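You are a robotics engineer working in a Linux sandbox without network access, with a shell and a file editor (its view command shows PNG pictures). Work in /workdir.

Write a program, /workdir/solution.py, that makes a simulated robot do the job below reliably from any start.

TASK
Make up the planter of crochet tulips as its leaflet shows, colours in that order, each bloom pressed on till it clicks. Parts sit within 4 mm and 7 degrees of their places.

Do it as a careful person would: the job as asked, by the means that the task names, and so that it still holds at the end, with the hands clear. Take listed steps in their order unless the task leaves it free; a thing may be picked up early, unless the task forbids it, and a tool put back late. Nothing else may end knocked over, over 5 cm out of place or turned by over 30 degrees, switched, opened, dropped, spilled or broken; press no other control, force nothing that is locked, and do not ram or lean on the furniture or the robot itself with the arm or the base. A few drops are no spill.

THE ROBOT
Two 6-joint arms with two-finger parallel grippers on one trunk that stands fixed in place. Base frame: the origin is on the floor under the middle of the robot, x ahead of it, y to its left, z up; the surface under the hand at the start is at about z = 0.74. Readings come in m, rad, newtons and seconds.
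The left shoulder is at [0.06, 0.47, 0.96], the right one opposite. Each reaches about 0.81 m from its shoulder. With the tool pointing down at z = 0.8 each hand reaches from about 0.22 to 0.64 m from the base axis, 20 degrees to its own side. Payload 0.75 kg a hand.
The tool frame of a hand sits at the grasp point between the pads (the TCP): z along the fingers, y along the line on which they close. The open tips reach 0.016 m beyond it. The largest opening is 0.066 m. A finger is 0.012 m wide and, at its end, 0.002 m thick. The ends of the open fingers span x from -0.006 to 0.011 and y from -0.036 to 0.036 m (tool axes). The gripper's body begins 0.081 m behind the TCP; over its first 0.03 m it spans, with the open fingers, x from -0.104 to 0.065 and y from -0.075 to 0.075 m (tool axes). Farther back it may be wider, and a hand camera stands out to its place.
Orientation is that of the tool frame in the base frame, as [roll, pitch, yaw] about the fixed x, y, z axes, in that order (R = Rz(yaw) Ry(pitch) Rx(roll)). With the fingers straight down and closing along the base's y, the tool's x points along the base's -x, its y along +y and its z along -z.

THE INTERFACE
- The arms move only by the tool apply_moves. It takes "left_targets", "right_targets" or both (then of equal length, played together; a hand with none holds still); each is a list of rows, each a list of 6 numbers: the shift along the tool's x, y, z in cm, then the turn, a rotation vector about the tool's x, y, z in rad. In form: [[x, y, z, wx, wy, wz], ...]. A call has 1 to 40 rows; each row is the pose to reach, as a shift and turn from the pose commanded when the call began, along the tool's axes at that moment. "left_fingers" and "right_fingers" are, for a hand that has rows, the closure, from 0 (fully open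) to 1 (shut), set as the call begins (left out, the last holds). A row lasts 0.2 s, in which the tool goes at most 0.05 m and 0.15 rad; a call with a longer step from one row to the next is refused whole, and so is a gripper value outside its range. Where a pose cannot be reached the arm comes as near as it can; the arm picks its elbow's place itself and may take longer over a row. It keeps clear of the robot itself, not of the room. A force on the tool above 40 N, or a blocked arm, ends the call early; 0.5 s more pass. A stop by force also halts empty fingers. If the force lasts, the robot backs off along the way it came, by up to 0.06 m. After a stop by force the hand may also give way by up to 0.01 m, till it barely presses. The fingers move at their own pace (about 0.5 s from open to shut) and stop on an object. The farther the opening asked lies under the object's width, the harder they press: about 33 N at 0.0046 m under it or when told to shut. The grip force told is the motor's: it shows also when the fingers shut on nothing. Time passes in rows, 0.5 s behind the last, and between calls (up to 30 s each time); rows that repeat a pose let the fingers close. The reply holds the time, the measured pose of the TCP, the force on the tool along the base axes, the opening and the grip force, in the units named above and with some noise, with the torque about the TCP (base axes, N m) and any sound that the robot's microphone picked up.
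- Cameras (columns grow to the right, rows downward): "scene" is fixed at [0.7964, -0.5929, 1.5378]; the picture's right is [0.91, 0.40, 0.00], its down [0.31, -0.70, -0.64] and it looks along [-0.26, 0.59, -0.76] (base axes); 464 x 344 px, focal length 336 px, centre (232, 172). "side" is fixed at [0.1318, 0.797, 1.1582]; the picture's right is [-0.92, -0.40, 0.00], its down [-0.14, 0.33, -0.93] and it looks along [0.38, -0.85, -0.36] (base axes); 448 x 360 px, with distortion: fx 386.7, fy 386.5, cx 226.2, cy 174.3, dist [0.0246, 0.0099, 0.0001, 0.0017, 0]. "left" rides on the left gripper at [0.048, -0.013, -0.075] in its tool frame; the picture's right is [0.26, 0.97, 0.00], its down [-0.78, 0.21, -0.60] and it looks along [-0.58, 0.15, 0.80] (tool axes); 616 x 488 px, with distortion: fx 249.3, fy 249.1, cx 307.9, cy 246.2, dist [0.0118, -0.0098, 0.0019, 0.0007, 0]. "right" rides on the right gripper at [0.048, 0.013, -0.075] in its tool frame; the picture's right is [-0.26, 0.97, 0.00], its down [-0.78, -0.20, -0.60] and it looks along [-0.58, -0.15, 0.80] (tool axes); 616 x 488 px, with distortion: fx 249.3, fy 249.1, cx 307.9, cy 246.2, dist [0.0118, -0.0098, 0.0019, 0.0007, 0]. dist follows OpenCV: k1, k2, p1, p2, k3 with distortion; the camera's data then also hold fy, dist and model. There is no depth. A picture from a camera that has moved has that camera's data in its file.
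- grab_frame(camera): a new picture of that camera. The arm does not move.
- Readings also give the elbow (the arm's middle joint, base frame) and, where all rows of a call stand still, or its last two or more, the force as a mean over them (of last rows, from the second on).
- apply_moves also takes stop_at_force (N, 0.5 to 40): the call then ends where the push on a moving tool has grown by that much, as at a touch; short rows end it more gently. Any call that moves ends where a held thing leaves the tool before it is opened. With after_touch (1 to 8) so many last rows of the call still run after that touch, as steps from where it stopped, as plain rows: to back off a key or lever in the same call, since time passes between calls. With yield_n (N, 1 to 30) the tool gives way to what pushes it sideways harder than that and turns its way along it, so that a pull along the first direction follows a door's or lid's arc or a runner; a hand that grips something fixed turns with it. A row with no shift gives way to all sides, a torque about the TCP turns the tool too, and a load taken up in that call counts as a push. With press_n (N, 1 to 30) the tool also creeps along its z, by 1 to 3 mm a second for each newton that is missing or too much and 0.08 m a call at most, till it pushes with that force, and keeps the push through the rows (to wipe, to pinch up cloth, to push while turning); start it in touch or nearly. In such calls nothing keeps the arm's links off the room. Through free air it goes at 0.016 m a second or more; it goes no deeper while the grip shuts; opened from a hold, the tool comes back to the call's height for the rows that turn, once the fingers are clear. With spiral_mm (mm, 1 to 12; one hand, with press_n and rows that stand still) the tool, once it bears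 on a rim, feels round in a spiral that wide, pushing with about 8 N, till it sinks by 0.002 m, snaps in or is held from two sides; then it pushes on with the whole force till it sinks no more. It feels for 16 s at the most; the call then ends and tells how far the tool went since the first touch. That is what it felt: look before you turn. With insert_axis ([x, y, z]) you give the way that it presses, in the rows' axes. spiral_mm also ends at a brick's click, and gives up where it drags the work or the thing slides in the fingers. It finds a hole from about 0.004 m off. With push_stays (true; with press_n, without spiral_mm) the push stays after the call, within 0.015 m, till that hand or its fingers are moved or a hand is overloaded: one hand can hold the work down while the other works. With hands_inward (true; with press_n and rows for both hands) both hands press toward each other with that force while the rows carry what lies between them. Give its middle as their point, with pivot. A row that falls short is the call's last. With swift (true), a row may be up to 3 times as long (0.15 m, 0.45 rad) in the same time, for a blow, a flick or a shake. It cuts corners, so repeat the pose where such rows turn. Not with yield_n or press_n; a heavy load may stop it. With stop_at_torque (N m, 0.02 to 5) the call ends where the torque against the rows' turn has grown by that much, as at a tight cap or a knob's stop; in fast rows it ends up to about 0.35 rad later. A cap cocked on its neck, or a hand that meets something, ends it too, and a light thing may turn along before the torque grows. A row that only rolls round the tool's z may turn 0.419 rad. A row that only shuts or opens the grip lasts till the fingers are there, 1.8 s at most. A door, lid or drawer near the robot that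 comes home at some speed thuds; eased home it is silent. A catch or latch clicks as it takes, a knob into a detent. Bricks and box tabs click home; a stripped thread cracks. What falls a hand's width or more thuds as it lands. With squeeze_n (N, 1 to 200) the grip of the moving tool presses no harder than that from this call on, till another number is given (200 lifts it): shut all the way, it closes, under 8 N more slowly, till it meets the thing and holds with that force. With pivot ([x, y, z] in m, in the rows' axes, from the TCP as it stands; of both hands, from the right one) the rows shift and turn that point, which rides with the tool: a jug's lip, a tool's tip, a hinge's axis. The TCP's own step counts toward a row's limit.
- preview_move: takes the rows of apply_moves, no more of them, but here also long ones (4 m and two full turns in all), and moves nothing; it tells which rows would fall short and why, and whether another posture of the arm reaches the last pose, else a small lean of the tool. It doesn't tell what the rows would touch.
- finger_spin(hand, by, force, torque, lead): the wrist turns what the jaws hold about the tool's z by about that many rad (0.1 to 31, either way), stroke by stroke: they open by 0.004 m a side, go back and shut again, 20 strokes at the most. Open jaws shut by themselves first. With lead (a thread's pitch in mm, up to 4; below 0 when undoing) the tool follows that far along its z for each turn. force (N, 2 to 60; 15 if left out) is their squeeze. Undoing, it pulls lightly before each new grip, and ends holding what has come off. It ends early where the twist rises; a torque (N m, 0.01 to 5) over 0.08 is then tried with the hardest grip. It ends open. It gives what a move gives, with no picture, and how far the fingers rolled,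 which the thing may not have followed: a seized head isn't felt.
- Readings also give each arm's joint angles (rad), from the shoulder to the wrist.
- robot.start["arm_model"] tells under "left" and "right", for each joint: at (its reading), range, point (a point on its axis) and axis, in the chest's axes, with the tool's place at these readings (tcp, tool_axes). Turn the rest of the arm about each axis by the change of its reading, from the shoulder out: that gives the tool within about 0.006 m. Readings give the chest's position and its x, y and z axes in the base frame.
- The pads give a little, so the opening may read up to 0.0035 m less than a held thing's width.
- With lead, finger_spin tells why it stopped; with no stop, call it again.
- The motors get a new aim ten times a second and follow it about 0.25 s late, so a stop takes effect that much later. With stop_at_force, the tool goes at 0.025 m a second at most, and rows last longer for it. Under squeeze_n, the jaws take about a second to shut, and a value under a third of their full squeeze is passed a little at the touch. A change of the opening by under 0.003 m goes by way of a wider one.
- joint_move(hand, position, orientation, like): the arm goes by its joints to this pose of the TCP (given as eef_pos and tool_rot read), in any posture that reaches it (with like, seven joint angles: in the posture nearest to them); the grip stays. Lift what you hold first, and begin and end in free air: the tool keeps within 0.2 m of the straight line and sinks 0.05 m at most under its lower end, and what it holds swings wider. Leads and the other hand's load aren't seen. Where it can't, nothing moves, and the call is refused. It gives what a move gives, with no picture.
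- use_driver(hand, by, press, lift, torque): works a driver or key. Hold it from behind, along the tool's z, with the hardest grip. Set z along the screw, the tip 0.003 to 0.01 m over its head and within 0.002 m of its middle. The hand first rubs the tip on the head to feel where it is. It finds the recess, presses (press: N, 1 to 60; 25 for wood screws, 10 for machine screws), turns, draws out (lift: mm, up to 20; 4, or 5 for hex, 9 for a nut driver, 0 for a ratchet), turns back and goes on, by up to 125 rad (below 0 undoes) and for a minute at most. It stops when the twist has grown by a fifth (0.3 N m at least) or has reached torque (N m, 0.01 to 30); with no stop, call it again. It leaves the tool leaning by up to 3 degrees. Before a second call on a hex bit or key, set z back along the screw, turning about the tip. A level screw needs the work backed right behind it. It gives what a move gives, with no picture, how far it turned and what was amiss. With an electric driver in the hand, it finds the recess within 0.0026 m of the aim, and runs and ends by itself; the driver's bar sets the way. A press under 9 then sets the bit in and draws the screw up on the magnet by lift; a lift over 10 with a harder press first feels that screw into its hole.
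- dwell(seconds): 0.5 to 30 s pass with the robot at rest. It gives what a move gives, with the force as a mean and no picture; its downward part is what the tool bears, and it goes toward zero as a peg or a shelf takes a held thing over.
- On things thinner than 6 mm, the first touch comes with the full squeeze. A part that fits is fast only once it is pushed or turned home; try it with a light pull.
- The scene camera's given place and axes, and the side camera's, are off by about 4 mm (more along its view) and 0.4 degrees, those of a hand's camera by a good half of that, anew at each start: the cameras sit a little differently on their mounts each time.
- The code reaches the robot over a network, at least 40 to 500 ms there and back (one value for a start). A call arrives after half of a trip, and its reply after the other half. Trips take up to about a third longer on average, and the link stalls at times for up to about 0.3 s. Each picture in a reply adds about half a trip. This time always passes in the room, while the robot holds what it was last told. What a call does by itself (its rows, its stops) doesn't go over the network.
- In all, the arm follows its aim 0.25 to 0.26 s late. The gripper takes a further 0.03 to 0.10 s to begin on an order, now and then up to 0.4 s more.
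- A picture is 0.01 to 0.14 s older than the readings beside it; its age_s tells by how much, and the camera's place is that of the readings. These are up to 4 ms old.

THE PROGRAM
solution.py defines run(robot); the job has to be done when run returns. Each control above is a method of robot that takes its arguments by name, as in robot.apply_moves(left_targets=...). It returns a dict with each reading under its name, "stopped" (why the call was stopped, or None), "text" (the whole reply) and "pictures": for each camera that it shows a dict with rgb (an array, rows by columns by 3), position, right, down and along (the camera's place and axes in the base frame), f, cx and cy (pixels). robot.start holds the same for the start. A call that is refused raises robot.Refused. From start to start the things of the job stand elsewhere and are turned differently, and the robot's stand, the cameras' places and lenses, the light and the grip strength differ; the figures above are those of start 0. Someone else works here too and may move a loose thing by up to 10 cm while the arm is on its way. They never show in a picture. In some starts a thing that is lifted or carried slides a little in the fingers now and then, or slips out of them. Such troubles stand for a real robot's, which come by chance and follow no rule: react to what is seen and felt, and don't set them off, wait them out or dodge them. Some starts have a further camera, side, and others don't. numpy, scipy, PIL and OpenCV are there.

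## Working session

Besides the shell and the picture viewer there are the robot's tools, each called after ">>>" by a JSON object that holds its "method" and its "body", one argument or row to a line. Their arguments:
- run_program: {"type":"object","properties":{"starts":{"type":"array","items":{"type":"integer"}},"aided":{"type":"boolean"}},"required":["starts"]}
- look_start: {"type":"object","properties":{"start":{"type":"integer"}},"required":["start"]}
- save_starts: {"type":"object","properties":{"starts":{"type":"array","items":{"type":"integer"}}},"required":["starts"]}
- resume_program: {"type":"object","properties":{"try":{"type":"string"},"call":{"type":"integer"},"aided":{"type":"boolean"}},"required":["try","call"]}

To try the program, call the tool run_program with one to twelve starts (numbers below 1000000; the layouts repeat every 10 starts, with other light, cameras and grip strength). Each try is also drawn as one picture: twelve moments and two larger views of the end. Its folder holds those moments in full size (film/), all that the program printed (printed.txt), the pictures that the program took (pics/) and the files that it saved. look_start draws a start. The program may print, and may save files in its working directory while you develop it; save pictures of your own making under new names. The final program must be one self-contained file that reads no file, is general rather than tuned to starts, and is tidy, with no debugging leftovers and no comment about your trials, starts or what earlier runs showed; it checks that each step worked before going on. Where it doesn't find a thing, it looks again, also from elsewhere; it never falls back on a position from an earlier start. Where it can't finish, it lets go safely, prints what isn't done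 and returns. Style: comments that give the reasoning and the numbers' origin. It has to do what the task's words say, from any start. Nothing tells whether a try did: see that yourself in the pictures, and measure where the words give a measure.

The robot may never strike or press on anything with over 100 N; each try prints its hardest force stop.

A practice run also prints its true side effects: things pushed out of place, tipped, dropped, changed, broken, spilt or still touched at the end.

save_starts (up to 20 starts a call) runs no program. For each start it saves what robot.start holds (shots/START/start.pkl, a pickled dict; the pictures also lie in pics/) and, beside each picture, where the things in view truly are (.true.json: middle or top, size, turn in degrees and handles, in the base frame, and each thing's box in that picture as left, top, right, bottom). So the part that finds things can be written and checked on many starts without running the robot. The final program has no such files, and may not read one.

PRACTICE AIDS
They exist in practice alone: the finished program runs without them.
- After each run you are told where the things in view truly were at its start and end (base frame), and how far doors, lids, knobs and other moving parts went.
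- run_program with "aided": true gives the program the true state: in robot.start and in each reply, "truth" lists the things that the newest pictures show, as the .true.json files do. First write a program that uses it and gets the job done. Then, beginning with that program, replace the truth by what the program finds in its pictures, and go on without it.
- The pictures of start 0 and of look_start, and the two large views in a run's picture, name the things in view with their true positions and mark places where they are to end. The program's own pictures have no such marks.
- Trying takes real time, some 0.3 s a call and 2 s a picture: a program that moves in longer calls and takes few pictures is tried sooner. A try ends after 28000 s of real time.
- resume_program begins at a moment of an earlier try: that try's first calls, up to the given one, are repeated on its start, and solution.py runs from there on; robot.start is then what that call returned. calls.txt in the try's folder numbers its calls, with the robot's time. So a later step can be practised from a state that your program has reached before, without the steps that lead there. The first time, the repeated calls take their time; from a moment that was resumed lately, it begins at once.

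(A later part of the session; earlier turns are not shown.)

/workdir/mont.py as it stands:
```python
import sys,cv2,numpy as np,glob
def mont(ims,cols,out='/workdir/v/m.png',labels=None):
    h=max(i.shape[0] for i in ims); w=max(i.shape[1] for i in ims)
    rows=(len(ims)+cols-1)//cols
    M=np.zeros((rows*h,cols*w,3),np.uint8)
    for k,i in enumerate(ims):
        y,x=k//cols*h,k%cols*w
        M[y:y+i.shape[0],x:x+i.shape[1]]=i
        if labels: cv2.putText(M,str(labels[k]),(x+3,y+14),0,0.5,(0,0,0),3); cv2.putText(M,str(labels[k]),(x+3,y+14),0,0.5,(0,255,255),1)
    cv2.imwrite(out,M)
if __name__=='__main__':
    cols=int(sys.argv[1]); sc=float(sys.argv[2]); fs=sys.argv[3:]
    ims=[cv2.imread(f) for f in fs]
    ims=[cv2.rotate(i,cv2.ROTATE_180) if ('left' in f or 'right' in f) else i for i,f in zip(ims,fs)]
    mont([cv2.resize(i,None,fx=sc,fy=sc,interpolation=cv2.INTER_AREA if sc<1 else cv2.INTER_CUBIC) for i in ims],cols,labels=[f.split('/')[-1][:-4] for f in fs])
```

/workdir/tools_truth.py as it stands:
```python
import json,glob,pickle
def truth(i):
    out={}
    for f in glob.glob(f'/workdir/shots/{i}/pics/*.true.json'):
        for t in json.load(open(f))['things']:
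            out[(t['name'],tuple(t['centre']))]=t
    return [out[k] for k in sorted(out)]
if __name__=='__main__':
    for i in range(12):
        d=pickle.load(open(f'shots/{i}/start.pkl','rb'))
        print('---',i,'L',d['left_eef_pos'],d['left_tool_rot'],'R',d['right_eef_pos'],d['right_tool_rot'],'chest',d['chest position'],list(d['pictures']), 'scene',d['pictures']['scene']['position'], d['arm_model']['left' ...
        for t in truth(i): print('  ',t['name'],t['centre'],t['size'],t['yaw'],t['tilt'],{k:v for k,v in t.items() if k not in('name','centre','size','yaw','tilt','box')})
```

```bash
cd /workdir && cat src/30_arm.py; cat dev/j.py
```

```text
# ----------------------------------------------------------------------------
# Moving a soft, sticky arm precisely
# ----------------------------------------------------------------------------

class Trouble(Exception):
    """A step that did not work; the caller may look again and retry."""


class Hopeless(Exception):
    """The job can't be finished."""


FULL_OPENING = 66 * MM
FULL_SQUEEZE = 200  # N; this lifts the limit

# A joint rests below its aim by SAG for each N m of weight on it, and friction
# holds it back by STICK plus STICK_BY_LOAD for each N m. It yields by GIVE for
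# each N m of a push. All are in rad, measured as aim minus reading.
SAG = np.array([0, 3.0, 2.9, 16, 12, 0]) * 1e-3
STICK = np.array([4.0, 3.5, 3.0, 2, 2, 4]) * 1e-3
STICK_BY_LOAD = np.array([0, 1.3, 1.2, 0, 0, 0]) * 1e-3
GIVE = np.array([3.0, 4.0, 3.7, 16, 11, 40]) * 1e-3


class Arm:
    """One arm, steered through the aims of its joints so as to allow for their lag."""

    def __init__(self, link, side):
        self.link, self.side = link, side
        self.chain = Chain(link.robot.start, side)
        self.update(link.robot.start)
        self.trim = np.zeros((2, 6))  # learnt lag beyond the model, going down and going up
        self.lose_aim()
        # Parked, the hand hangs in front of its shoulder, 0.3 m above the table.
        self.parked = self.chain.solve(Pose(self.chain.shoulder + [0.24, 0, 0.09], leaning(0, 0.1)))
        self.held = None  # the part in the fingers
        self.grip = None  # its pose in the tool frame
        self.hold = None  # how it was taken
        self.misses = 0  # and how often it has missed its place since

    def update(self, reply):
        self.q = self.chain.read(reply, self.side)
        self.opening = reply[self.side + "_gripper_width"]

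    @property
    def tool(self):
        return self.chain.tool(self.q)

    @property
    def other(self):
        return next(arm for arm in self.link.arms.values() if arm is not self)

    @property
    def load(self):
        """Points of the held part in the tool frame, or None."""
        skin = self.held and self.held.kind.shape.skin
        return self.held and self.grip.place(skin[::1 + len(skin) // 600])

    def learn_camera(self, views):
        """Find the fingers in this camera's pictures; they are its grey card."""
        brightest = np.max([view.rgb.max(2) for view in views], axis=0)
        always_dark = (brightest < 0.45 * np.percentile(brightest, 75)).astype(np.uint8)
        core = cv2.erode(always_dark, np.ones((9, 9))) > 0
        self.grey = np.mean([view.rgb[core].mean(0) for view in views], axis=0)
        self.finger_pixels = cv2.dilate(always_dark, np.ones((13, 13))) > 0

    def aims(self, q, way=0):
        """The aims that bring the joints to q, going up (way 1), down (-1) or resting (0)."""
        load = self.chain.weight_torque(q)
        trim = (self.trim[0] * (1 - way) + self.trim[1] * (1 + way)) / 2
        return q - SAG * load + way * (STICK + STICK_BY_LOAD * np.abs(load)) + trim

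    def lose_aim(self):
        """Rows count from the commanded pose, which after a stop can only be guessed."""
        self.aim, self.aim_known = self.aims(self.q), False

    def regain_aim(self):
        """joint_move takes an absolute pose, so it makes the commanded pose known again."""
        aim = self.aims(self.q)
        pose = self.chain.nominal(aim)
        with contextlib.suppress(Trouble):
            reply = self.link.call("joint_move", hand=self.side, position=pose.p.tolist(),
                                   orientation=Rotation.from_matrix(pose.R).as_euler("xyz").tolist(),
                                   like=np.insert(aim * self.chain.sign, 2, 0.0).tolist())
            self.aim, self.aim_known = aim, not reply["stopped"]

    def _rows(self, poses, **options):
        """Command poses of the faultless arm's tool, 40 at the most."""
        rows = self.chain.nominal(self.aim).inverse() @ poses
        reply = self.link.call("apply_moves", **options, **{
            self.side + "_targets": np.c_[rows.p * 100, rotvec_of(rows.R).round(9)].tolist()})
        self.aim = self.chain.solve_nominal(poses[-1])
        if reply["stopped"]:
            self.lose_aim()
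        self.check_grip()
        if reply["stopped"]:
            raise Trouble(f"the {self.side} arm was stopped: {reply['stopped']}")

    def check_grip(self):
        if self.held and self.opening < self.hold.width / 2:
            part = self.release()
            part.lost = True
            raise Trouble(f"the {part.kind.name} slipped out of the fingers")

    def release(self):
        """Note that the held part is held no longer."""
        part, self.held = self.held, None
        part.pose = self.tool @ self.grip
        return part

    def _steps(self, path):
        """How far the tool shifts and turns from each posture to the next."""
        pose = self.chain.nominal(path)
        return length(np.diff(pose.p, axis=0)), length(rotvec_of(pose.R[1:] @ transposed(pose.R[:-1])))

    def send(self, aims):
        """Command these aims, with rows put between where a step is near the limits of 0.05 m and 0.15 rad."""
        aims = np.vstack([self.aim, aims])
        shifts, turns = self._steps(aims)
        cuts = np.maximum(shifts / 0.045, turns / 0.135)
        cuts[0] = max(cuts[0], np.abs(aims[1] - aims[0]).max() / 0.03)  # a gentle start
        aims = np.vstack([np.linspace(a, b, int(cut) + 2)[1:] for a, b, cut in zip(aims, aims[1:], cuts)])
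        for first in range(0, len(aims), 40):
            self._rows(self.chain.nominal(aims[first:first + 40]))

    def _paced(self, path, stride):
        """The path cut into even rows, with a gentle start and end."""
        shifts, turns = self._steps(path)
        effort = np.max([shifts / stride, turns / 0.11, np.abs(np.diff(path, axis=0)).max(1) / 0.15], axis=0)
        done = np.r_[0, np.cumsum(effort + 1e-9)]
        rows = np.arange(np.ceil(done[-1]) + 1) + 0.5
        share = np.cumsum(np.minimum(1, np.minimum(rows, rows[::-1])))
        marks = np.r_[0, share / share[-1]] * done[-1]
        return np.stack([np.interp(marks, done, joint) for joint in path.T], axis=1)

    def follow(self, path, stride=0.03, relax=True, learn=True):
        """Go through these postures, by stride a row.

        A joint that is held by friction slowly creeps on to its aim, so at the
        end the aims are relaxed to the middle of the friction band.
        """
        path = self._paced(np.vstack([self.q, path]), stride)
        way = np.clip(np.diff(path, axis=0) / 0.05e-3, -1, 1)
        aims = self.aims(path[1:], way)
        self.send(np.vstack([aims, aims[-1], aims[-1]] + [self.aims(path[-1])] * relax))
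        miss = path[-1] - self.q
        if np.abs(miss).max() > 0.08:  # far more than friction and load explain
            self.lose_aim()
            raise Trouble(f"the {self.side} arm did not arrive")
        if learn:
            lesson = np.clip(miss, -0.01, 0.01) * (np.abs(way[-1]) == 1)
            self.trim += lesson * (0.3 + 0.15 * np.outer([-1, 1], way[-1]))
            self.trim = np.clip(self.trim, -0.03, 0.03)

    def straight(self, goal, stride=0.01, **options):
        path = self.chain.solve(self.tool.toward(goal, np.linspace(0, 1, 16)[1:]))
        if not self.chain.possible(path).all() or np.abs(np.diff(path, axis=0)).max() > 0.5:
            raise Trouble(f"the {self.side} arm can't go straight there")
        self.follow(path, stride, **options)

    def slide(self, shift, stride=0.003):
        """Shift the aim without any turn, which would add a jitter of some mrad."""
        rows = int(np.clip(np.ceil(length(shift) / stride), 2, 39))
        share = np.r_[np.arange(1, rows + 1), rows] / rows
        self._rows(self.chain.nominal(self.aim).shifted(share[:, None] * shift))

    def _speeds(self, point):
        """How a point that rides with the tool moves with each joint."""
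        J = self.chain.jacobian(self.q + self.chain.errors[OFFSETS])
        return J[:3] - cross_matrix(self.tool.R @ point) @ J[3:]

    def settle(self, goal, point, tolerance, tries=5):
        """Nudge the arm till a point that rides with the tool is at goal.

        Each joint is taken as a hinge with play: it stays put till its aim has
        left the friction band. The band is taken narrow so as to fall short.
        """
        for _ in range(tries):
            wanted, shift = goal - self.tool.place(point), np.zeros(3)
            if length(wanted) < tolerance:
                break
            low = np.minimum(self.aims(self.q, -0.8), self.aim)
            high = np.maximum(self.aims(self.q, 0.8), self.aim)
            by_shift, speeds = np.linalg.inv(self.chain.jacobian(self.aim))[:, :3], self._speeds(point)
            for _ in range(60):
                aim = self.aim + by_shift @ shift
                shift += 0.6 * (wanted - speeds @ (aim - np.clip(aim, low, high)))
            self.slide(shift)
        return length(goal - self.tool.place(point))

    def come_down_to(self, pose, point, tolerance):
        """Arrive at pose from above with this point of the tool on its plumb line.

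        Each arrival scatters by about 1 mm, but the readings show by how much,
        and from there a short way straight down drifts by only a third of that.
        So the hand bobs up and comes down again till an arrival is good.
        """
        bias = np.zeros(3)
        for attempt in range(14):
            bob = pose.shifted(bias + np.outer([8, 4, 0], UP) * MM)
            self.follow(self.chain.solve(bob), stride=0.004, relax=False, learn=attempt % 4 == 0)
            miss = pose.place(point) - self.tool.place(point)
            if length(miss[:2]) < tolerance * (1 + attempt / 10) and abs(miss[2]) < 1.5 * MM:
                return
            if attempt > 1 and length(miss) > 5 * MM:
                raise Trouble(f"something holds the {self.side} hand back")
            bias = np.clip(bias + 0.5 * miss * (attempt % 4 > 0), -4 * MM, 4 * MM)

    def lower(self, point, bottom, force, step, done=lambda: False):
        """Take a point of the tool straight down to bottom, pushing with force at the most.

        Aiming deeper would make a blocked tool skid sideways, as the joints give
        unequally. So the way that is owed is turned into a force, and each joint
        is given its own share of that force.
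        """
        start, lag = self.tool, self.aim - self.aims(self.q)
        top = start.place(point)
        wanted, drift = top[2], np.zeros(3)
        while not done():
            at, speeds = self.tool.place(point), self._speeds(point)
            owed = max(at[2] - wanted, 0)
            push = owed / (speeds[2] ** 2 @ GIVE)
            if push > force or at[2] < bottom[2] - 2 * MM:
                break
            advance = np.clip(at[2] - bottom[2], 3 * MM, step)
            wanted -= advance
            drift[:2] += 0.5 * np.clip(bottom - at, -2 * MM, 2 * MM)[:2]
            drift = np.clip(drift, -4 * MM, 4 * MM)
            q = self.chain.solve(start.shifted(drift + UP * (wanted + owed - top[2])))
            aim = self.aims(q) + lag - GIVE * speeds[2] * push
            self.send(np.array([(self.aim + aim) / 2, aim, aim]))
        self.send(np.array([self.aims(self.q)] * 2))

    def fingers(self, opening, squeeze=FULL_SQUEEZE):
        closure = float(np.clip(1 - opening / FULL_OPENING, 0, 1))
        self._rows(self.chain.nominal(self.aim[None]), squeeze_n=squeeze, **{self.side + "_fingers": closure})

    def look(self):
        picture = self.link.call("grab_frame", camera=self.side)["pictures"][self.side]
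        for arm in (self, self.other):
            arm.check_grip()
        return View(picture, self, self.other)

    def looking(self, eye, at, lift=20 * DEG):
        """Tool poses from which the camera at eye sees at, lift off the fingers' direction.

        The open fingers hide the sides of the picture from about 22 degrees on.
        """
        gaze = unit(at - eye)
        R = leaning(np.arctan2(gaze[..., 1], gaze[..., 0]), np.arccos(-gaze[..., 2]) - lift)
        return Pose(eye - apply(R, self.chain.mount().p), R)


class Link:
    """The robot's two arms, kept up to date by every reply."""

    def __init__(self, robot):
        self.robot = robot
        self.pressing = None  # the slot that a click would come from
        self.arms = {side: Arm(self, side) for side in ("left", "right")}

    def call(self, name, **arguments):
        try:
            reply = getattr(self.robot, name)(**arguments)
        except self.robot.Refused as refusal:
            raise Trouble(f"{name} was refused: {refusal}") from None
        sounds = [line for line in reply["text"].splitlines() if line.startswith("heard")]
        if self.pressing and any("snap" in sound or "click" in sound for sound in sounds):
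            self.pressing.clicked = True
        for arm in self.arms.values():
            if arm.side + "_eef_pos" in reply:
                arm.update(reply)
        return reply
# ---- full job with logging ----
import traceback
def _err(part):
    """truth of the nearest thing of that kind against the belief"""
    key={'planter':'planter','pad':'pad','leaf pair':'leaf'}.get(part.kind.name,part.kind.name.split()[-1])
    c=part.kind.shape.corners; p=part.pose.place((c.min(0)+c.max(0))/2)
    T=[t for t in DEV.truth if key in t['name']]
    if not T: return ''
    t=min(T,key=lambda t:length(np.array(t['centre'])-p)); return f"truth {t['centre']} d{(np.array(t['centre'])-p)/MM} yaw{t['yaw']} tilt{t['tilt']} z{t['foot_top_z']}"
class Dev(Job):
    def dev_state(s): return dict(colours=[x.kind.name.split()[0] for x in s.steps[3]] if s.steps else None,slots=[(s.parts.index(x.part) if x.part else None,x.done) for x in s.slots],path=P2(s.path),decided=s.decided,
        holds=[a.held and (P2(a.hold.tool),a.hold.width,a.hold.fits,a.hold.squeeze) for a in s.arms])
    def dev_restore(s,d):
        s.lay_out(d['colours']); s.path=d['path'] and Pose(*d['path']); s.decided=d['decided']
        for x,(k,done) in zip(s.slots,d['slots']): x.part=None if k is None else s.parts[k]; x.done=done; x.clicked=x.kind.clicks and k is not None
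        for a,h in zip(s.arms,d['holds']): a.hold=h and Hold(Pose(*h[0]),h[1],0,*h[2:])
    def advance(s): checkpoint(s); dump_views(); return super().advance()
    def choose_site(s):
        super().choose_site(); log('SITE',s.site.p*100,yaw_of(s.site)/DEG,bool(s.path))
    def carry_out(s,m,part,slot=None):
        if m.arm:
            t=m.target@m.hold.tool
            log('MOVE',part.kind.name,m.arm.side,'%.1f'%m.cost,'from',part.pose.p[:2]*100,('slot %d'%s.slots.index(slot)) if m.last else 'rest',m.target.p[:2]*100,'h%d t%d'%(np.arctan2(t.R[1,2],t.R[0,2])/DEG,m.hold.tilt),'at',m.hold.tool.place(PINCH)/MM)
        super().carry_out(m,part,slot)
        if m.arm.held: log('MOVE spoilt',rotvec_of(m.hold.tool.R@m.arm.grip.R)/DEG)
    def drag(s,m,path): log('MOVE drag',m.arm.side,path.p[-1]*100); super().drag(m,path); log('  dragged',s.planter.pose.p*100,yaw_of(s.planter.pose)/DEG,_err(s.planter))
    def adjust(s,slot,m):
        t=m.source@m.hold.tool; log('MOVE adjust',s.slots.index(slot),slot.kind.name,m.arm.side,'%.1f'%m.cost,'h%d t%d'%(np.arctan2(t.R[1,2],t.R[0,2])/DEG,m.hold.tilt)); DEV.adj=getattr(DEV,'adj',0)+1
        if DEV.adj>globals().get('MOST_ADJ',16): raise Hopeless('dev: adjusts')
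        super().adjust(slot,m)
    def check(s,slot,views):
        r=super().check(slot,views); p=slot.part
        seat=slot.plumb
        m=p.kind.shape.middle*UP*p.kind.clicks
        log('  CHECK',s.slots.index(slot),p.kind.name,'%.1f'%(r/MM),slot.done,(p.pose.place(m)-seat.place(m))/MM,rotvec_of(p.kind.like(p.pose,seat).R@seat.R.T)/DEG,_err(p)); return r
    def tip_in(s,arm,slot,seat):
        st=arm.straight
        def t(*a,**k):
            st(*a,**k); g=a[0]@arm.grip; h=arm.tool@arm.grip; log('  tip',(h.p-g.p)/MM@seat.R,rotvec_of(h.R@g.R.T)/DEG@seat.R,DEV.last.get(arm.side+'_contact_force'))
        arm.straight=t
        try: return super().tip_in(arm,slot,seat)
        finally: del arm.straight
    def set_plumb(s,arm,slot):
        m=slot.kind.shape.middle*UP; b=((arm.tool@arm.grip).place(m)-slot.plumb.place(m))/MM
        super().set_plumb(arm,slot); log('  plumb',b,'->',((arm.tool@arm.grip).place(m)-slot.plumb.place(m))/MM)
    def push_home(s,arm,slot,*a):
        log('  entry',((arm.tool@arm.grip).p-slot.pose.p)/MM)
        try: super().push_home(arm,slot,*a)
        finally: log('  pushed',((arm.tool@arm.grip).p-slot.pose.p)/MM,'F',DEV.last.get(arm.side+'_contact_force'))
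_settle=Arm.settle
def _s(self,goal,point,*a,**k):
    r=_settle(self,goal,point,*a,**k)
    if r>1.5*MM: log('  settle miss',(goal-self.tool.place(point))/MM,'F',DEV.last.get(self.side+'_contact_force'))
    return r
Arm.settle=_s
_print=print
def print(*a,**k):
    if k.get('file'): return _print(*a,**k)
    _print(*a); log('PRINT',*a)
_lower=Arm.lower
def _l(self,point,bottom,force,step,done=lambda:False):
    T=[]
    def d():
        F=DEV.last.get(self.side+'_contact_force'); T.append('%.1f/%s'%((self.tool.place(point)-bottom)[2]/MM,F and '%.0f'%F[2])); return done()
    try: _lower(self,point,bottom,force,step,d)
    finally:
        if force>2: log('  lower',*T)
Arm.lower=_l
def find_ck(robot):
    t=robot.start['time_s']
    if t<1: return None
    best=None
    for f in sorted(glob.glob('/workdir/runs/*/log.txt')):
        for l in open(f):
            if 'CHECKPOINT' in l and abs(float(l.split()[1][:-2])-t)<0.6:
                c=os.path.basename(os.path.dirname(f))+'/ck%s.pkl'%l.split()[3]
                d=pickle.load(open('/workdir/runs/'+c,'rb')); s=d['state']
                e=sum(np.abs(Chain(d['start'],side).read(robot.start,side)-a['aim']).max() for side,a in zip(('left','right'),s['arms']))
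                if best is None or e<best[0]: best=e,c
    log('RESUME',best); return best[1]
def run(robot):
    CK=find_ck(robot)
    job=begin(robot,Dev,CK)
    try:
        try:
            if not CK: job.begin()
            job.work(); print('END done=%d/17'%sum(x.done for x in job.slots))
        except (Hopeless,Trouble) as reason: print('Giving up:',reason)
        job.finish()
    except Exception: log(traceback.format_exc()); raise
    finally: dump_views()
```

```bash
cd /workdir && cat lg.sh; W=190 ./lg.sh 049_start106 'MOVE|PRINT|CHECK |plumb|pushed|!' | tail -60 | cut -c1-200
```

```text
#!/bin/bash
# lg.sh RUN [pattern]  compact log
for d in /workdir/runs/$1*; do echo "== $(basename $d)"; grep -E "${2:-MOVE|PRINT|CHECK |!|settle|entry|pushed|Error}" $d/log.txt | sed -E 's/ +/ /g; s/\[ /[/g; s/truth \[[^]]*\] //' | cut -c1-${W:-150}; done
[907 1736s] MOVE adjust 12 yellow bloom left 0.3 h-6 t62
[946 1794s] plumb [8.6 -18.8 10.9] -> [-0.5 -1.8 13. ]
[946 1794s] pushed [-1.8 0.2 12.9] F [2.7, -5.3, 0.5]
[950 1798s] CHECK 12 yellow bloom 0.5 False [1.8 -12.9 9.2] [2.8 -0.1 -0. ] d[-0. -3.9 -0.7] yaw179.0 tilt3 z[0.898, 0.94]
[951 1805s] MOVE adjust 12 yellow bloom left 0.2 h-45 t45
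[970 1834s] plumb [1.8 -11.5 9.6] -> [0.9 -0.5 11.7]
[970 1834s] pushed [-0.8 1.2 11.6] F None
[974 1840s] CHECK 12 yellow bloom 0.4 False [-0.6 -11.3 9.4] [4. -0.3 -0. ] d[-0.7 -3.3 -0.8] yaw179.0 tilt3 z[0.898, 0.94]
[975 1847s] MOVE purple bloom left 1.7 from [30.6 -5.7] slot 13 [55.9 1.3] h-2 t52 at [0. 0. 24.]
[991 1887s] PRINT Trouble: the place for the purple bloom is not where it was.
[1024 1961s] MOVE purple bloom left 3.6 from [55.9 1.3] rest [43.2 3.8] h9 t52 at [1.4 -1. 22.8]
[1034 1986s] MOVE purple bloom right 0.6 from [43.3 3.7] slot 13 [56.8 -0.7] h82 t56 at [0. 0. 28.]
[1069 2066s] ! apply_moves ['heard: snap']
[1078 2073s] plumb [2.2 1.9 -0.1] -> [0.2 0.1 0.6]
[1078 2073s] pushed [-1. -1.4 0.6] F None
[1082 2079s] CHECK 13 purple bloom 0.4 True [1. 0.1 0.4] [-0. 1.1 0. ] d[-0. -3.6 -1. ] yaw-145.0 tilt1 z[0.887, 0.927]
[1083 2085s] MOVE white bloom right 0.0 from [60.5 -41.8] slot 14 [52.3 -3.9] h36 t35 at [0. 0. 24.]
[1107 2135s] ! apply_moves ['heard: snap']
[1114 2140s] plumb [0.7 1.3 -0.2] -> [-0.1 0.6 0.2]
[1114 2140s] pushed [-0.4 -0.2 -0.2] F None
[1118 2145s] CHECK 14 white bloom 0.5 True [0.2 1.1 0. ] [-0.4 -0.1 0. ] d[44.2 24.1 -0.9] yaw-145.0 tilt1 z[0.887, 0.927]
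[1119 2152s] MOVE pink bloom right 0.0 from [35.5 -11.6] slot 15 [50.4 -8.8] h51 t35 at [0. 0. 24.]
[1141 2194s] ! apply_moves ['heard: snap']
[1152 2205s] plumb [0.3 1.9 -0.2] -> [-0.3 -0.3 0.2]
[1152 2205s] pushed [-0.1 -1.7 0.1] F None
[1156 2210s] CHECK 15 pink bloom 0.4 False [-0.9 2.8 0.7] [-0.9 -0.2 -0. ] d[61.1 73.9 -13.6] yaw-145.0 tilt0 z[0.887, 0.927]
[1157 2216s] MOVE adjust 15 pink bloom right 0.0 h50 t35
[1175 2240s] plumb [0.2 4.4 0.8] -> [-0.3 0.6 -0.7]
[1175 2240s] pushed [0.2 -0.9 -0.8] F None
[1179 2246s] CHECK 15 pink bloom 0.4 True [-0.2 -1.3 -2.5] [0.7 -0.5 -0. ] d[61.2 79.3 -12.9] yaw-144.0 tilt0 z[0.887, 0.927]
[1180 2252s] MOVE toadstool left 0.5 from [58.3 28. ] slot 16 [46.2 -12.1] h-23 t65 at [0. 0. 45.5]
[1218 2327s] pushed [2.2 -1.2 -0.3] F None
[1222 2332s] CHECK 16 toadstool 0.5 True [-0.1 -0.3 0.3] [0.3 0.6 -0. ] d[-0.2 -2.5 -1.3] yaw-6.0 tilt0 z[0.78, 0.839]
[1237 2375s] CHECK 6 leaf pair 0.3 True [0. -0. -0.] [0. 0.1 0.1] d[-0.8 -2.8 -0.4] yaw53.0 tilt0 z[0.8, 0.872]
[1237 2375s] CHECK 7 leaf pair 0.3 True [0.3 1.7 0.1] [0.1 -0.1 3. ] d[-0.6 -2.8 -0.5] yaw56.0 tilt0 z[0.8, 0.872]
[1237 2375s] CHECK 8 leaf pair 0.3 True [-0. -0.4 -0.1] [0.3 0.2 0.5] d[-0.4 -2.2 -0.4] yaw-127.0 tilt0 z[0.8, 0.872]
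[1237 2375s] CHECK 9 leaf pair 0.2 True [0.8 0.3 0.1] [-0.1 -0.3 -0.7] d[-0.6 -2.4 -0.6] yaw-128.0 tilt0 z[0.8, 0.872]
[1237 2375s] CHECK 10 leaf pair 0.3 True [0.1 -0.6 0.5] [-0.2 -0.1 0.1] d[-0.1 -3.2 -1. ] yaw-128.0 tilt0 z[0.8, 0.872]
[1237 2375s] CHECK 11 red bloom 0.4 True [-0.1 0.4 1.3] [-0.1 0.2 -0. ] d[-0.8 -2.3 -1.2] yaw168.0 tilt0 z[0.877, 0.917]
[1237 2375s] CHECK 12 yellow bloom 0.4 False [-0.8 8. 0.6] [-3.1 -0.5 0. ] d[-1.6 -2.1 -0.8] yaw-180.0 tilt4 z[0.898, 0.94]
[1237 2375s] CHECK 13 purple bloom 0.4 True [-0.5 -0.2 1.9] [0.2 0.1 -0. ] d[-0.9 -2.6 -2.1] yaw-144.0 tilt0 z[0.887, 0.927]
[1237 2375s] CHECK 14 white bloom 0.3 True [-0.4 0. 1.1] [-0.2 0.1 0. ] d[42.3 26.9 -1.3] yaw-144.0 tilt0 z[0.887, 0.927]
[1237 2375s] CHECK 15 pink bloom 0.3 False [-0.7 -3.5 1.2] [2.2 -0.3 -0. ] d[60.6 79.8 -13.4] yaw-144.0 tilt0 z[0.887, 0.927]
[1237 2375s] CHECK 16 toadstool 0.4 True [-0.6 0.1 -0. ] [0.6 0.5 -0. ] d[-0.5 -2.8 -0.9] yaw-6.0 tilt0 z[0.78, 0.839]
[1237 2375s] MOVE adjust 15 pink bloom right 0.0 h68 t35
[1259 2410s] plumb [-1.3 -2.8 1.2] -> [-0.1 0.1 2.2]
[1259 2410s] pushed [0.2 -0.5 2.1] F None
[1263 2416s] CHECK 15 pink bloom 0.4 True [-1.3 -0.6 2.9] [0.4 0.6 -0. ] d[58.6 76.7 -13.6] yaw-144.0 tilt0 z[0.887, 0.927]
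[1279 2466s] CHECK 6 leaf pair 0.3 True [0.6 0.1 0.3] [-0. 0.1 0.3] d[-0.8 -2.9 -0.7] yaw53.0 tilt0 z[0.8, 0.872]
[1279 2466s] CHECK 7 leaf pair 0.3 True [0.7 2. 0.6] [-0.2 -0.1 3.2] d[-0.3 -3. -1.1] yaw56.0 tilt0 z[0.8, 0.872]
[1279 2466s] CHECK 8 leaf pair 0.3 True [0.5 -0.1 0.1] [0.3 0.2 0.9] d[-1.3 -2.5 -0.7] yaw-127.0 tilt0 z[0.8, 0.872]
[1279 2466s] CHECK 9 leaf pair 0.2 True [1.2 0.9 0.3] [-0.1 -0.1 -0.8] d[-0.5 -2.8 -0.9] yaw-128.0 tilt0 z[0.8, 0.872]
[1279 2466s] CHECK 10 leaf pair 0.2 True [0.4 0.2 0.6] [-0. 0. -0.3] d[0. -3.7 -1. ] yaw-128.0 tilt0 z[0.8, 0.872]
[1279 2466s] CHECK 11 red bloom 0.4 True [0.4 0.7 1.2] [-0. 0.5 0. ] d[-0.5 -3.3 -1.4] yaw168.0 tilt0 z[0.877, 0.917]
[1279 2466s] CHECK 12 yellow bloom 0.4 False [-0.6 8.8 0.6] [-3.7 -0.4 0. ] d[-1.1 -3.7 -0.9] yaw-180.0 tilt4 z[0.898, 0.94]
[1279 2466s] CHECK 13 purple bloom 0.4 True [0.3 0.7 1.8] [-0.1 0.2 0. ] d[-0.8 -3.2 -2.2] yaw-144.0 tilt0 z[0.887, 0.927]
[1279 2466s] CHECK 14 white bloom 0.3 True [0.4 1.2 1.3] [-0.8 0.3 0. ] d[42.4 26. -1.7] yaw-144.0 tilt0 z[0.887, 0.927]
[1279 2466s] CHECK 15 pink bloom 0.3 True [1.7 -0.5 1.3] [0.4 0.5 0. ] d[58.8 77.1 -13.7] yaw-144.0 tilt0 z[0.887, 0.927]
[1279 2466s] CHECK 16 toadstool 0.4 True [0.1 0.8 0.3] [0.3 0.3 0. ] d[-0.6 -3.3 -1.1] yaw-6.0 tilt0 z[0.78, 0.839]
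[1279 2466s] PRINT END done=16/17
```

```bash
cd /workdir && cat dev/h.py | head -150; cat dev/ck.py; cat lib.py
```

```text
# ---- dev harness ----
import pickle,time,types,glob,os
np.set_printoptions(precision=1,suppress=True,linewidth=170)
DEV=types.SimpleNamespace(calls=0,views=[],truth=[],start=None,t=0,log=open('log.txt','w'),bench=None)
_call=Link.call
def _logged(self,name,**k):
    DEV.calls+=1
    r=_call(self,name,**k)
    if r.get('truth'): DEV.truth=r['truth']
    DEV.t=r.get('time_s',DEV.t); DEV.last=r
    odd=[l for l in r['text'].splitlines() if l.startswith('heard')]+([r['stopped']] if r['stopped'] else [])
    if odd: log('  !',name,odd)
    return r
Link.call=_logged
def log(*a): print(f'[{DEV.calls} {DEV.t:.0f}s]',*a,file=DEV.log,flush=True)
_look=Arm.look
def _looked(self):
    v=_look(self); v.n=len(DEV.views); v.fits=[]
    DEV.views.append(dict(side=v.arm.side,q=v.q,opening=v.opening,oq=v.other[1:],lens=v.lens,distortion=v.distortion,focal=v.focal,pose=P2(v.pose),call=DEV.calls,truth=DEV.truth,fits=v.fits)); return v
Arm.look=_looked
def P2(p): return None if p is None else (np.array(p.p),np.array(p.R))
def dump_views():
    pickle.dump(dict(start=DEV.start,state=state(DEV.bench),views=DEV.views),open('views.pkl','wb'))
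SHAPES=dict(PLANTER=PLANTER,PAD=PAD,EYELETS=EYELETS,RACK=RACK,STEM=STEM,LEAVES=LEAVES,TOADSTOOL=TOADSTOOL,**BLOOMS)
def shname(s): return next((k for k,x in SHAPES.items() if x is s),'?')
_fit=fit_widely; _fit1=fit
def fit(*a):
    DEV.nfit=getattr(DEV,'nfit',0)+1; _fit1(*a)
def fit_widely(guesses,views,reach=8*MM):
    before=[g.pose for g in guesses]; DEV.nfit=0; _fit(guesses,views,reach)
    if len(views)<=8 and not getattr(DEV,'quiet',0):
        rec=[(shname(g.shape),P2(g.pose),P2(b),g.spread,P2(g.frame),[(r.kind.name,P2(r.pose),r in g.rivals) for r in g.screens]) for g,b in zip(guesses,before)]
        for v in views: v.fits.append(rec)
        log('  fit'+('*%d'%DEV.nfit)*(DEV.nfit>1),[v.n for v in views],*[f"{shname(g.shape)} a{g.agreement:.2f} s{g.shown/MM:.0f} d{(g.pose.p-b.p)/MM} r{rotvec_of(g.pose.R@b.R.T)/DEG} q{g.doubt(np.zeros(3))/MM:.1f}" for g,b in zip(guesses,before)])
_find=Slices.find
def _quiet_find(self,*a):
    DEV.quiet=1; r=_find(self,*a); DEV.quiet=0; log('  find',a[0].name,len(self.views),[(round(g.agreement,2),(g.pose.p/MM).round().tolist(),round(g.pose.R[2,2],2)) for g in r]); return r
Slices.find=_quiet_find
def state(b):
    return dict(calls=DEV.calls,arms=[dict({k:getattr(a,k,None) for k in('trim','aim','aim_known','grey','finger_pixels')},errors=a.chain.errors,anchor=P2(a.chain.anchor),grip=P2(a.grip),held=b.parts.index(a.held) if a.held else None) for a in b.arms],
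        parts=[(P2(p.pose),p.fitted,p.lost) for p in b.parts],seen=b.clutter.seen_through.astype(np.uint8),extra=b.dev_state() if hasattr(b,'dev_state') else None)
def checkpoint(b,tag=''):
    pickle.dump(dict(start=DEV.start,state=state(b)),open(f'ck{DEV.calls}.pkl','wb')); log('CHECKPOINT',DEV.calls,tag)
def restore(b,s):
    for a,d in zip(b.arms,s['arms']):
        for k in('trim','aim','aim_known','grey','finger_pixels'): setattr(a,k,d[k])
        a.chain.errors=d['errors']; a.chain.anchor=Pose(*d['anchor']); a.grip=d['grip'] and Pose(*d['grip']); a.held=None if d['held'] is None else b.parts[d['held']]
    for p,(pose,f,*l) in zip(b.parts,s['parts']): p.pose=pose and Pose(*pose); p.fitted=f; p.lost=l[0] if l else False
    b.clutter.seen_through=s['seen'].astype(int)[-len(b.clutter.cells):]
def begin(robot,cls,ck=None):
    if ck:
        d=pickle.load(open(glob.glob('/workdir/runs/'+ck)[0],'rb')); DEV.start=d['start']; b=cls(types.SimpleNamespace(start=d['start'])); b.link.robot=robot; restore(b,d['state']); DEV.calls=d['state']['calls']
        if d['state']['extra'] is not None: b.dev_restore(d['state']['extra'])
        b.link.call('dwell',seconds=0.5)
    else:
        DEV.start={k:v for k,v in robot.start.items() if k!='truth'}; b=cls(robot)
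    DEV.bench=b; return b
def tr(*names):
    for t in DEV.truth:
        if any(n in t['name'] for n in names): log('   truth',t['name'],t['centre'],'yaw',t['yaw'],'tilt',t['tilt'],t['foot_top_z'])
def tn(part):
    p=part.pose.place(part.kind.shape.corners).mean(0); key={'planter':'planter','pad':'pad'}.get(part.kind.name,part.kind.name.split()[-1])
    T=[t for t in DEV.truth if key in t['name']]
    if T: t=min(T,key=lambda t:length(np.array(t['centre'])-p)); log('   truth',t['name'],t['centre'],'yaw',t['yaw'],'tilt',t['tilt'],t['foot_top_z'])
# offline Job from a checkpoint: b=ckjob('043_start5',352)
exec(open('/workdir/lib.py').read())
def ckjob(run,call):
    d=pickle.load(open(rundir(run)+f'/ck{call}.pkl','rb')); b=Job(types.SimpleNamespace(start=d['start'])); s=d['state']
    for a,x in zip(b.arms,s['arms']):
        for k in('trim','aim','aim_known','grey','finger_pixels'): setattr(a,k,x[k])
        a.chain.errors=x['errors']; a.chain.anchor=Pose(*x['anchor']); a.grip=x['grip'] and Pose(*x['grip']); a.held=None if x['held'] is None else b.parts[x['held']]
        a.q=2*a.aim-a.aims(a.aim)
    for p,(pose,f,l) in zip(b.parts,s['parts']): p.pose=pose and Pose(*pose); p.fitted=f; p.lost=l
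    b.clutter.seen_through=s['seen'].astype(int)[-len(b.clutter.cells):]; e=s['extra']
    b.lay_out(e['colours']); b.path=e['path'] and Pose(*e['path']); b.decided=e['decided']
    for x,(k,done) in zip(b.slots,e['slots']): x.part=None if k is None else b.parts[k]; x.done=done; x.clicked=x.kind.clicks and k is not None
    for a,h in zip(b.arms,e['holds']): a.hold=h and Hold(Pose(*h[0]),h[1],fits=h[2])
    return b
import sys,glob,pickle,time,types,os; sys.path.insert(0,'/workdir')
for _f in sorted(glob.glob('/workdir/src/*.py')): exec(compile(open(_f).read(),_f,'exec'))
from mont import mont
from tools_truth import truth
np.set_printoptions(precision=2,suppress=True,linewidth=170)
def toview(d,link):
    v=View.__new__(View); v.__dict__.update({k:x for k,x in d.items() if k not in('hands','cache','tool')}); v.pose=Pose(*d['pose']); v.arm=link.arms[d['side']]; o=v.arm.other
    v.other=(o,o.chain.solve(Pose(np.array([0.30,np.sign(o.chain.shoulder[1])*0.5,1.05]),leaning(0,0.1))),.066)
    if 'hands' in d:
        p,R,op=d['hands'][o.side]; v.other=(o,o.chain.solve(Pose(p,R)),op); v.tools={s:Pose(*h[:2]) for s,h in d['hands'].items()}
    return v
def bgr(v,rot=True): return np.ascontiguousarray(v.rgb[::-1,::-1,::-1] if rot else v.rgb[...,::-1])
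def survey(n):
    d=pickle.load(open(f'/workdir/data/cal{n}.pkl','rb'))
    link=Link(types.SimpleNamespace(start=d['start']))
    for s,a in link.arms.items(): a.chain.errors=d['errors'][s]
    V=[toview(x,link) for x in d['views']]
    for a in link.arms.values(): a.learn_camera([v for v in V if v.arm is a])
    return link,V,d['points']
PAL={'other':(128,128,0),'white':(255,255,255),'dark':(60,60,60),'shade':(40,60,120),'table':(120,160,220),'purple':(140,0,220),'pink':(255,130,200),'soil':(110,60,10),'clay':(255,110,40),'wood':(240,210,140),'red':(255,0,0),'yellow':(255,240,0),'green':(0,190,0),'hidden':(0,0,0)}
def labim(L): return np.array([PAL[k][::-1] for k in COLOUR],np.uint8)[L]
def crop(v,gs,px=300,c=None,half=None,gamma=.7,lab=False,found=True):
    """zoom on guesses with model outline (cyan) and found edges (magenta)"""
    if c is None: c=gs[0].pose.place(gs[0].shape.corners).mean(0)
    if half is None: half=length(gs[0].pose.place(gs[0].shape.corners)-c).max()*1.2
    uv=v.project(c); h=half/v.pixel_size(c); k=px/(2*h)
    M=np.array([[-k,0,px/2+k*uv[0]],[0,-k,px/2+k*uv[1]]])
    im=cv2.warpAffine(labim(v.labels) if lab else (255*(v.rgb[...,::-1]/255.)**gamma).astype(np.uint8),M,(px,px),flags=cv2.INTER_NEAREST if lab else cv2.INTER_CUBIC)
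    def dots(P,col):
        for x,y in v.project(P)@M[:,:2].T+M[:,2]:
            if 0<=x<px and 0<=y<px: cv2.circle(im,(int(x*4),int(y*4)),4,col,-1,cv2.LINE_AA,2)
    for g in gs:
        P=g.shape.outline(g.pose.local(v.pose.p))[0]
        if len(P): dots(g.pose.place(P),(255,255,0))
        if found:
            e=trace(g,v,2*MM,True); ok=np.isfinite(e.offset)
            if ok.any(): dots(e.points[ok]+e.outward[ok]*e.offset[ok,None],(255,0,255))
    return im
ALLK={k.name:k for k in [PLANTER_KIND,PAD_KIND,RACK_KIND,STEM_KIND,LEAVES_KIND,TOADSTOOL_KIND,*BLOOM_KINDS.values()]}
def world(n):
    d=pickle.load(open(f'/workdir/data/cal{n}.pkl','rb')); w=pickle.load(open(f'/workdir/data/world{n}.pkl','rb'))
    link=Link(types.SimpleNamespace(start=d['start']))
    for s,a in link.arms.items(): a.chain.errors=d['errors'][s]; a.chain.anchor=Pose(*w['anchor']); a.q=a.parked
    C=Clutter(); C.seen_through=w['seen'][-len(C.cells):]
    return link,[Part(ALLK[k],Pose(p,R)) for k,p,R in w['parts']],C
SHAPES=dict(PLANTER=PLANTER,PAD=PAD,EYELETS=EYELETS,RACK=RACK,STEM=STEM,LEAVES=LEAVES,TOADSTOOL=TOADSTOOL,**BLOOMS)
def rundir(r):
    return sorted(glob.glob(f'/workdir/runs/{r}*' if r else '/workdir/runs/*'))[-1]
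View.rgb=cached_property(lambda v:cv2.imread(v.file)[...,::-1].copy()); View.rgb.__set_name__(View,'rgb')
def load(r=''):
    d=pickle.load(open(rundir(r)+'/views.pkl','rb')); link=Link(types.SimpleNamespace(start=d['start'])); V=[]
    F=sorted((f for f in glob.glob(rundir(r)+'/pics/*.png') if '/000_' not in f),key=lambda f:int(f.split('/')[-1].split('_')[0]))[-len(d['views']):]
    for a,s in zip(link.arms.values(),d['state']['arms']):
        a.chain.errors=s['errors']; a.chain.anchor=Pose(*s['anchor']); a.grey=s['grey']; a.finger_pixels=s['finger_pixels']
    for x in d['views']:
        v=View.__new__(View); v.__dict__.update(x); v.pose=Pose(*x['pose']); v.arm=link.arms[x['side']]; v.other=(v.arm.other,*x['oq']); v.file=F[len(V)]; V.append(v)
        if x['call']<67 and len(V)<=30 and 'ck66.pkl' in os.listdir(rundir(r)): v.pose=v.arm.chain.camera(v.q)
    return link,V,d['state']
def guesses(rec,before=False):
    G=[]
    for n,p,b,sp,f,sc in rec:
        S=[Part(ALLK[k],Pose(*q)) for k,q,_ in sc]; G.append(Guess(SHAPES[n],Pose(*(b if before else p)),sp,Pose(*f),S,[s for s,x in zip(S,sc) if x[2]]))
    return G
```

```bash
cd /workdir && grep -n "yellow" runs/049_start106/log.txt | head -3; awk -F'[][ ]' '$2>=720 && $2<=910' runs/049_start106/log.txt | sed -E 's/ +/ /g; s/\[ /[/g; s/truth \[[^]]*\] //' | cut -c1-230 | head -70
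```

```text
5:[66 130s]   find yellow bloom 30 [(np.float64(0.93), [278.0, -170.0, 741.0], np.float64(1.0))]
12:[66 130s] PRINT The leaflet shows, from the left: red, yellow, purple, white, pink
190:[722 1437s] MOVE yellow bloom right 0.7 from [ 27.8 -17. ] slot 12 [58.4  3.8] h50 t52 at [ 0.  0. 24.]
[721 1431s] fit*3 [183, 184] red a0.92 s276 d[0.1 0.7 -2.5] r[0.5 -0.8 0.1] q0.6 PAD a0.69 s47 d[-1.9 1.7 1. ] r[-0.4 -0.1 -1.1] q1.6
[721 1431s] CHECK 11 red bloom 0.6 True [0.1 -0.5 0.3] [0.9 -0.7 0. ] d[-0.6 -3.3 -1.3] yaw166.0 tilt0 z[0.877, 0.917]
[722 1437s] CHECKPOINT 722 
[722 1437s] MOVE yellow bloom right 0.7 from [27.8 -17. ] slot 12 [58.4 3.8] h50 t52 at [0. 0. 24.]
[726 1450s] fit [185] yellow a0.85 s140 d[-0.6 1.1 -0.3] r[-0.1 0.1 -2.5] q1.2
[736 1472s] fit*21 [187, 188] yellow a0.80 s155 d[0.5 0.2 -0.2] r[-0.1 0.1 0.1] q0.5 STEM a0.79 s46 d[0. 0.2 0. ] r[0.3 0.7 0. ] q1.6 PAD a0.00 s0 d[1. 1.2 0.2] r[0. -0. -0.1] q2.5
[741 1485s] entry [0.2 0.6 10.8]
[746 1491s] ! apply_moves ['heard: snap']
[747 1492s] lower 10.8/3 6.3/4 4.0/2 1.2/2 1.1/4 -0.1/6
[750 1494s] fit*22 [189, 190] yellow a0.64 s122 d[-0.1 -0.4 -0.1] r[-0.8 0.7 -0. ] q0.6 PAD a0.19 s6 d[7.1 0.3 -3.8] r[-0. -0.2 2.2] q2.5
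[757 1503s] fit*22 [191, 192] yellow a0.64 s133 d[0.1 -0.1 -0. ] r[-0.3 -0.2 0. ] q0.5 PAD a0.53 s18 d[2.1 2.3 -2.7] r[-0.6 0.1 0.1] q1.6
[763 1510s] fit*9 [193, 194] yellow a0.69 s139 d[-0.4 -0.4 0. ] r[-1.2 0.9 -0.1] q0.5 PAD a0.76 s31 d[2.5 1.5 -2.8] r[-0.6 0.1 0.2] q1.6
[769 1517s] fit*7 [195, 196] yellow a0.75 s156 d[-0.5 -0.6 0. ] r[-1.2 1.4 -0. ] q0.5 PAD a0.72 s26 d[4.9 1.4 -4.1] r[-0. -0.2 1.5] q2.5
[774 1525s] plumb [3.5 -0.5 0.3] -> [0.5 0.2 10.4]
[774 1525s] pushed [-2. 0.2 10.3] F [2.9, 1.2, -0.7]
[778 1529s] fit*21 [197, 198] yellow a0.83 s242 d[-5.9 -8.3 -1.6] r[3.8 -2.2 0.1] q0.4 PAD a0.54 s19 d[0.8 1. 0.2] r[0. 0. -0.3] q2.5
[778 1529s] CHECK 12 yellow bloom 0.4 False [-8. -10.5 8.7] [3.8 -2.2 -0. ] d[-1.3 -3.2 -0.8] yaw173.0 tilt2 z[0.898, 0.94]
[779 1536s] CHECKPOINT 779 
[779 1536s] MOVE adjust 12 yellow bloom left 0.3 h-5 t62
[783 1549s] fit [199] yellow a0.82 s122 d[-0.4 -0.3 0.4] r[-1.8 1. 4.6] q2.2
[792 1565s] fit [200, 201] yellow a0.79 s168 d[-1.4 1.3 -0.1] r[-0.2 0.3 -0.1] q0.5
[792 1565s] entry [-9.6 -7.2 8.3]
[795 1566s] fit*21 [202, 203] yellow a0.80 s174 d[-0. -0.2 -0.1] r[-0.4 0.4 -0. ] q0.5 PAD a0.52 s11 d[-3.7 -0.6 -0.3] r[-0. 0. 0.8] q1.9
[802 1576s] fit*14 [204, 205] yellow a0.71 s159 d[-0.3 -0.6 -0.9] r[-0.6 0.4 0. ] q0.5 PAD a0.51 s17 d[-6.1 6. 0.2] r[-0.1 -0.5 -3.6] q1.8
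[809 1584s] fit*22 [206, 207] yellow a0.71 s161 d[0.4 -0.3 -0.5] r[-0.7 -0. -0.1] q0.5 PAD a0.43 s12 d[-5.2 7.2 0.5] r[-0.1 -0.5 -3.5] q2.5
[815 1591s] fit*17 [208, 209] yellow a0.69 s164 d[-0.2 -0.4 -0.2] r[-0.5 0.2 -0.3] q0.5 PAD a0.65 s18 d[4.2 -4.3 0.1] r[-0.3 -0.1 3.5] q2.5
[820 1600s] plumb [-8.7 -9.4 8.4] -> [-0.7 -1.1 8. ]
[820 1600s] pushed [-2. 0.6 7.9] F [5.5, -6.7, 0.5]
[824 1605s] fit*22 [210, 211] yellow a0.80 s231 d[-0.9 -4.8 -0.2] r[0.9 -0.7 0.3] q0.4 PAD a0.52 s11 d[-3.3 10.8 -3.1] r[0.1 -0. 1.4] q1.9
[824 1605s] CHECK 12 yellow bloom 0.4 False [3.6 -16.2 10.4] [0.7 -0.7 -0. ] d[0.7 -3.4 -0.6] yaw179.0 tilt3 z[0.898, 0.94]
[825 1612s] CHECKPOINT 825 
[825 1612s] MOVE adjust 12 yellow bloom left 0.1 h-53 t45
[827 1617s] fit [212] yellow a0.82 s128 d[0.6 -1.5 -0. ] r[-1.8 2.8 -1.8] q1.6
[838 1636s] fit [213, 214] yellow a0.66 s144 d[1.4 -0.2 0.5] r[-0.8 -0.1 0. ] q0.5
[838 1636s] entry [3.6 -14.6 10.6]
[841 1637s] fit*21 [215, 216] yellow a0.69 s150 d[-0.1 -0.2 0.1] r[-0.7 0.1 0.1] q0.5 PAD a0.00 s0 d[0. 0. 0.] r[0. 0. 0.] q2.5
[846 1647s] settle miss [1.1 1.8 -0.1] F [-2.9, -3.0, -0.9]
[848 1647s] fit*21 [217, 218] yellow a0.64 s138 d[-0.1 -0.4 0.1] r[-0.6 0.1 0.1] q0.6 PAD a0.05 s7 d[-1.1 -0.9 -0.1] r[-0. 0. -0.1] q2.2
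[855 1655s] fit*21 [219, 220] yellow a0.63 s145 d[-0.2 0. -0. ] r[-0.6 0.2 0.1] q0.5 PAD a0.09 s11 d[-0.1 0. -0.1] r[-0. 0. -0.1] q2.5
[855 1655s] plumb [4.9 -15.7 10.7] -> [-0.1 -0.5 11.7]
[855 1655s] pushed [-1.7 -0.4 11.6] F None
[859 1660s] fit*21 [221, 222] yellow a0.70 s203 d[1.7 -12.2 -1.3] r[5. 0.8 0.1] q0.4 PAD a0.24 s32 d[-3.3 2.6 -0.2] r[-0. -0. 1.3] q2.5
[859 1660s] CHECK 12 yellow bloom 0.4 False [2.1 -13.7 10.4] [4.9 0.8 0. ] d[-1.4 -3.9 -0.5] yaw179.0 tilt3 z[0.898, 0.94]
[860 1667s] CHECKPOINT 860 
[860 1667s] MOVE adjust 12 yellow bloom left 0.2 h-51 t45
[862 1669s] fit [223] yellow a0.78 s120 d[-0.8 -2.7 0. ] r[-2.7 3.5 -0. ] q1.4
[873 1688s] fit [224, 225] yellow a0.62 s131 d[-0.2 1.2 0.6] r[-0.4 -0. 0. ] q0.5
[873 1688s] entry [0.8 -9.8 11.2]
[876 1690s] fit*21 [226, 227] yellow a0.64 s135 d[0.1 -0.1 0.2] r[-0.5 0. 0. ] q0.5 PAD a0.13 s16 d[1.2 -1.1 0.2] r[-0. 0. 1.1] q2.5
[881 1699s] settle miss [1.3 2.4 -0.5] F [-11.1, 2.5, 0.1]
[883 1699s] fit*21 [228, 229] yellow a0.64 s146 d[0.2 -0.5 -0.1] r[-0.5 -0.1 0. ] q0.5 PAD a0.19 s22 d[-0.8 -3.4 0.9] r[-0. 0. 0.4] q1.8
[888 1709s] settle miss [1.9 2.9 -0.7] F [9.4, -6.1, -0.9]
[890 1709s] fit*21 [230, 231] yellow a0.63 s139 d[-0.2 0.1 -0.4] r[-0.5 -0.2 0.1] q0.6 PAD a0.14 s16 d[-0.4 -2.6 0.7] r[-0. 0. 0.3] q1.8
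[895 1716s] settle miss [1.2 1.8 -0.6] F [4.9, -6.7, 1.7]
[897 1716s] fit*21 [232, 233] yellow a0.63 s138 d[0.2 -0.4 -0.2] r[-0.5 0.1 0.1] q0.6 PAD a0.19 s22 d[-0.2 -3.3 0.8] r[-0. 0. 0.6] q1.8
[902 1724s] plumb [2.6 -12.4 11.3] -> [-0.2 -0.6 13.2]
[902 1724s] pushed [-2.1 1.1 13.1] F [-10.8, 2.2, -0.2]
[906 1729s] fit*42 [234, 235] yellow a0.75 s211 d[7.2 -18.5 -2.2] r[5.4 3.1 3.1] q0.5 PAD a0.27 s30 d[-1.3 0.8 -0.1] r[-0. 0. 3.7] q2.5
[906 1729s] CHECK 12 yellow bloom 0.5 False [8.5 -20.1 10.9] [5.1 3.3 0. ] d[-1.2 -3.8 -1. ] yaw171.0 tilt3 z[0.898, 0.94]
[907 1736s] CHECKPOINT 907 
[907 1736s] MOVE adjust 12 yellow bloom left 0.3 h-6 t62
[909 1741s] fit [236] yellow a0.81 s121 d[-0.8 -0.7 -0. ] r[-2.7 1. 5.6] q2.0
```

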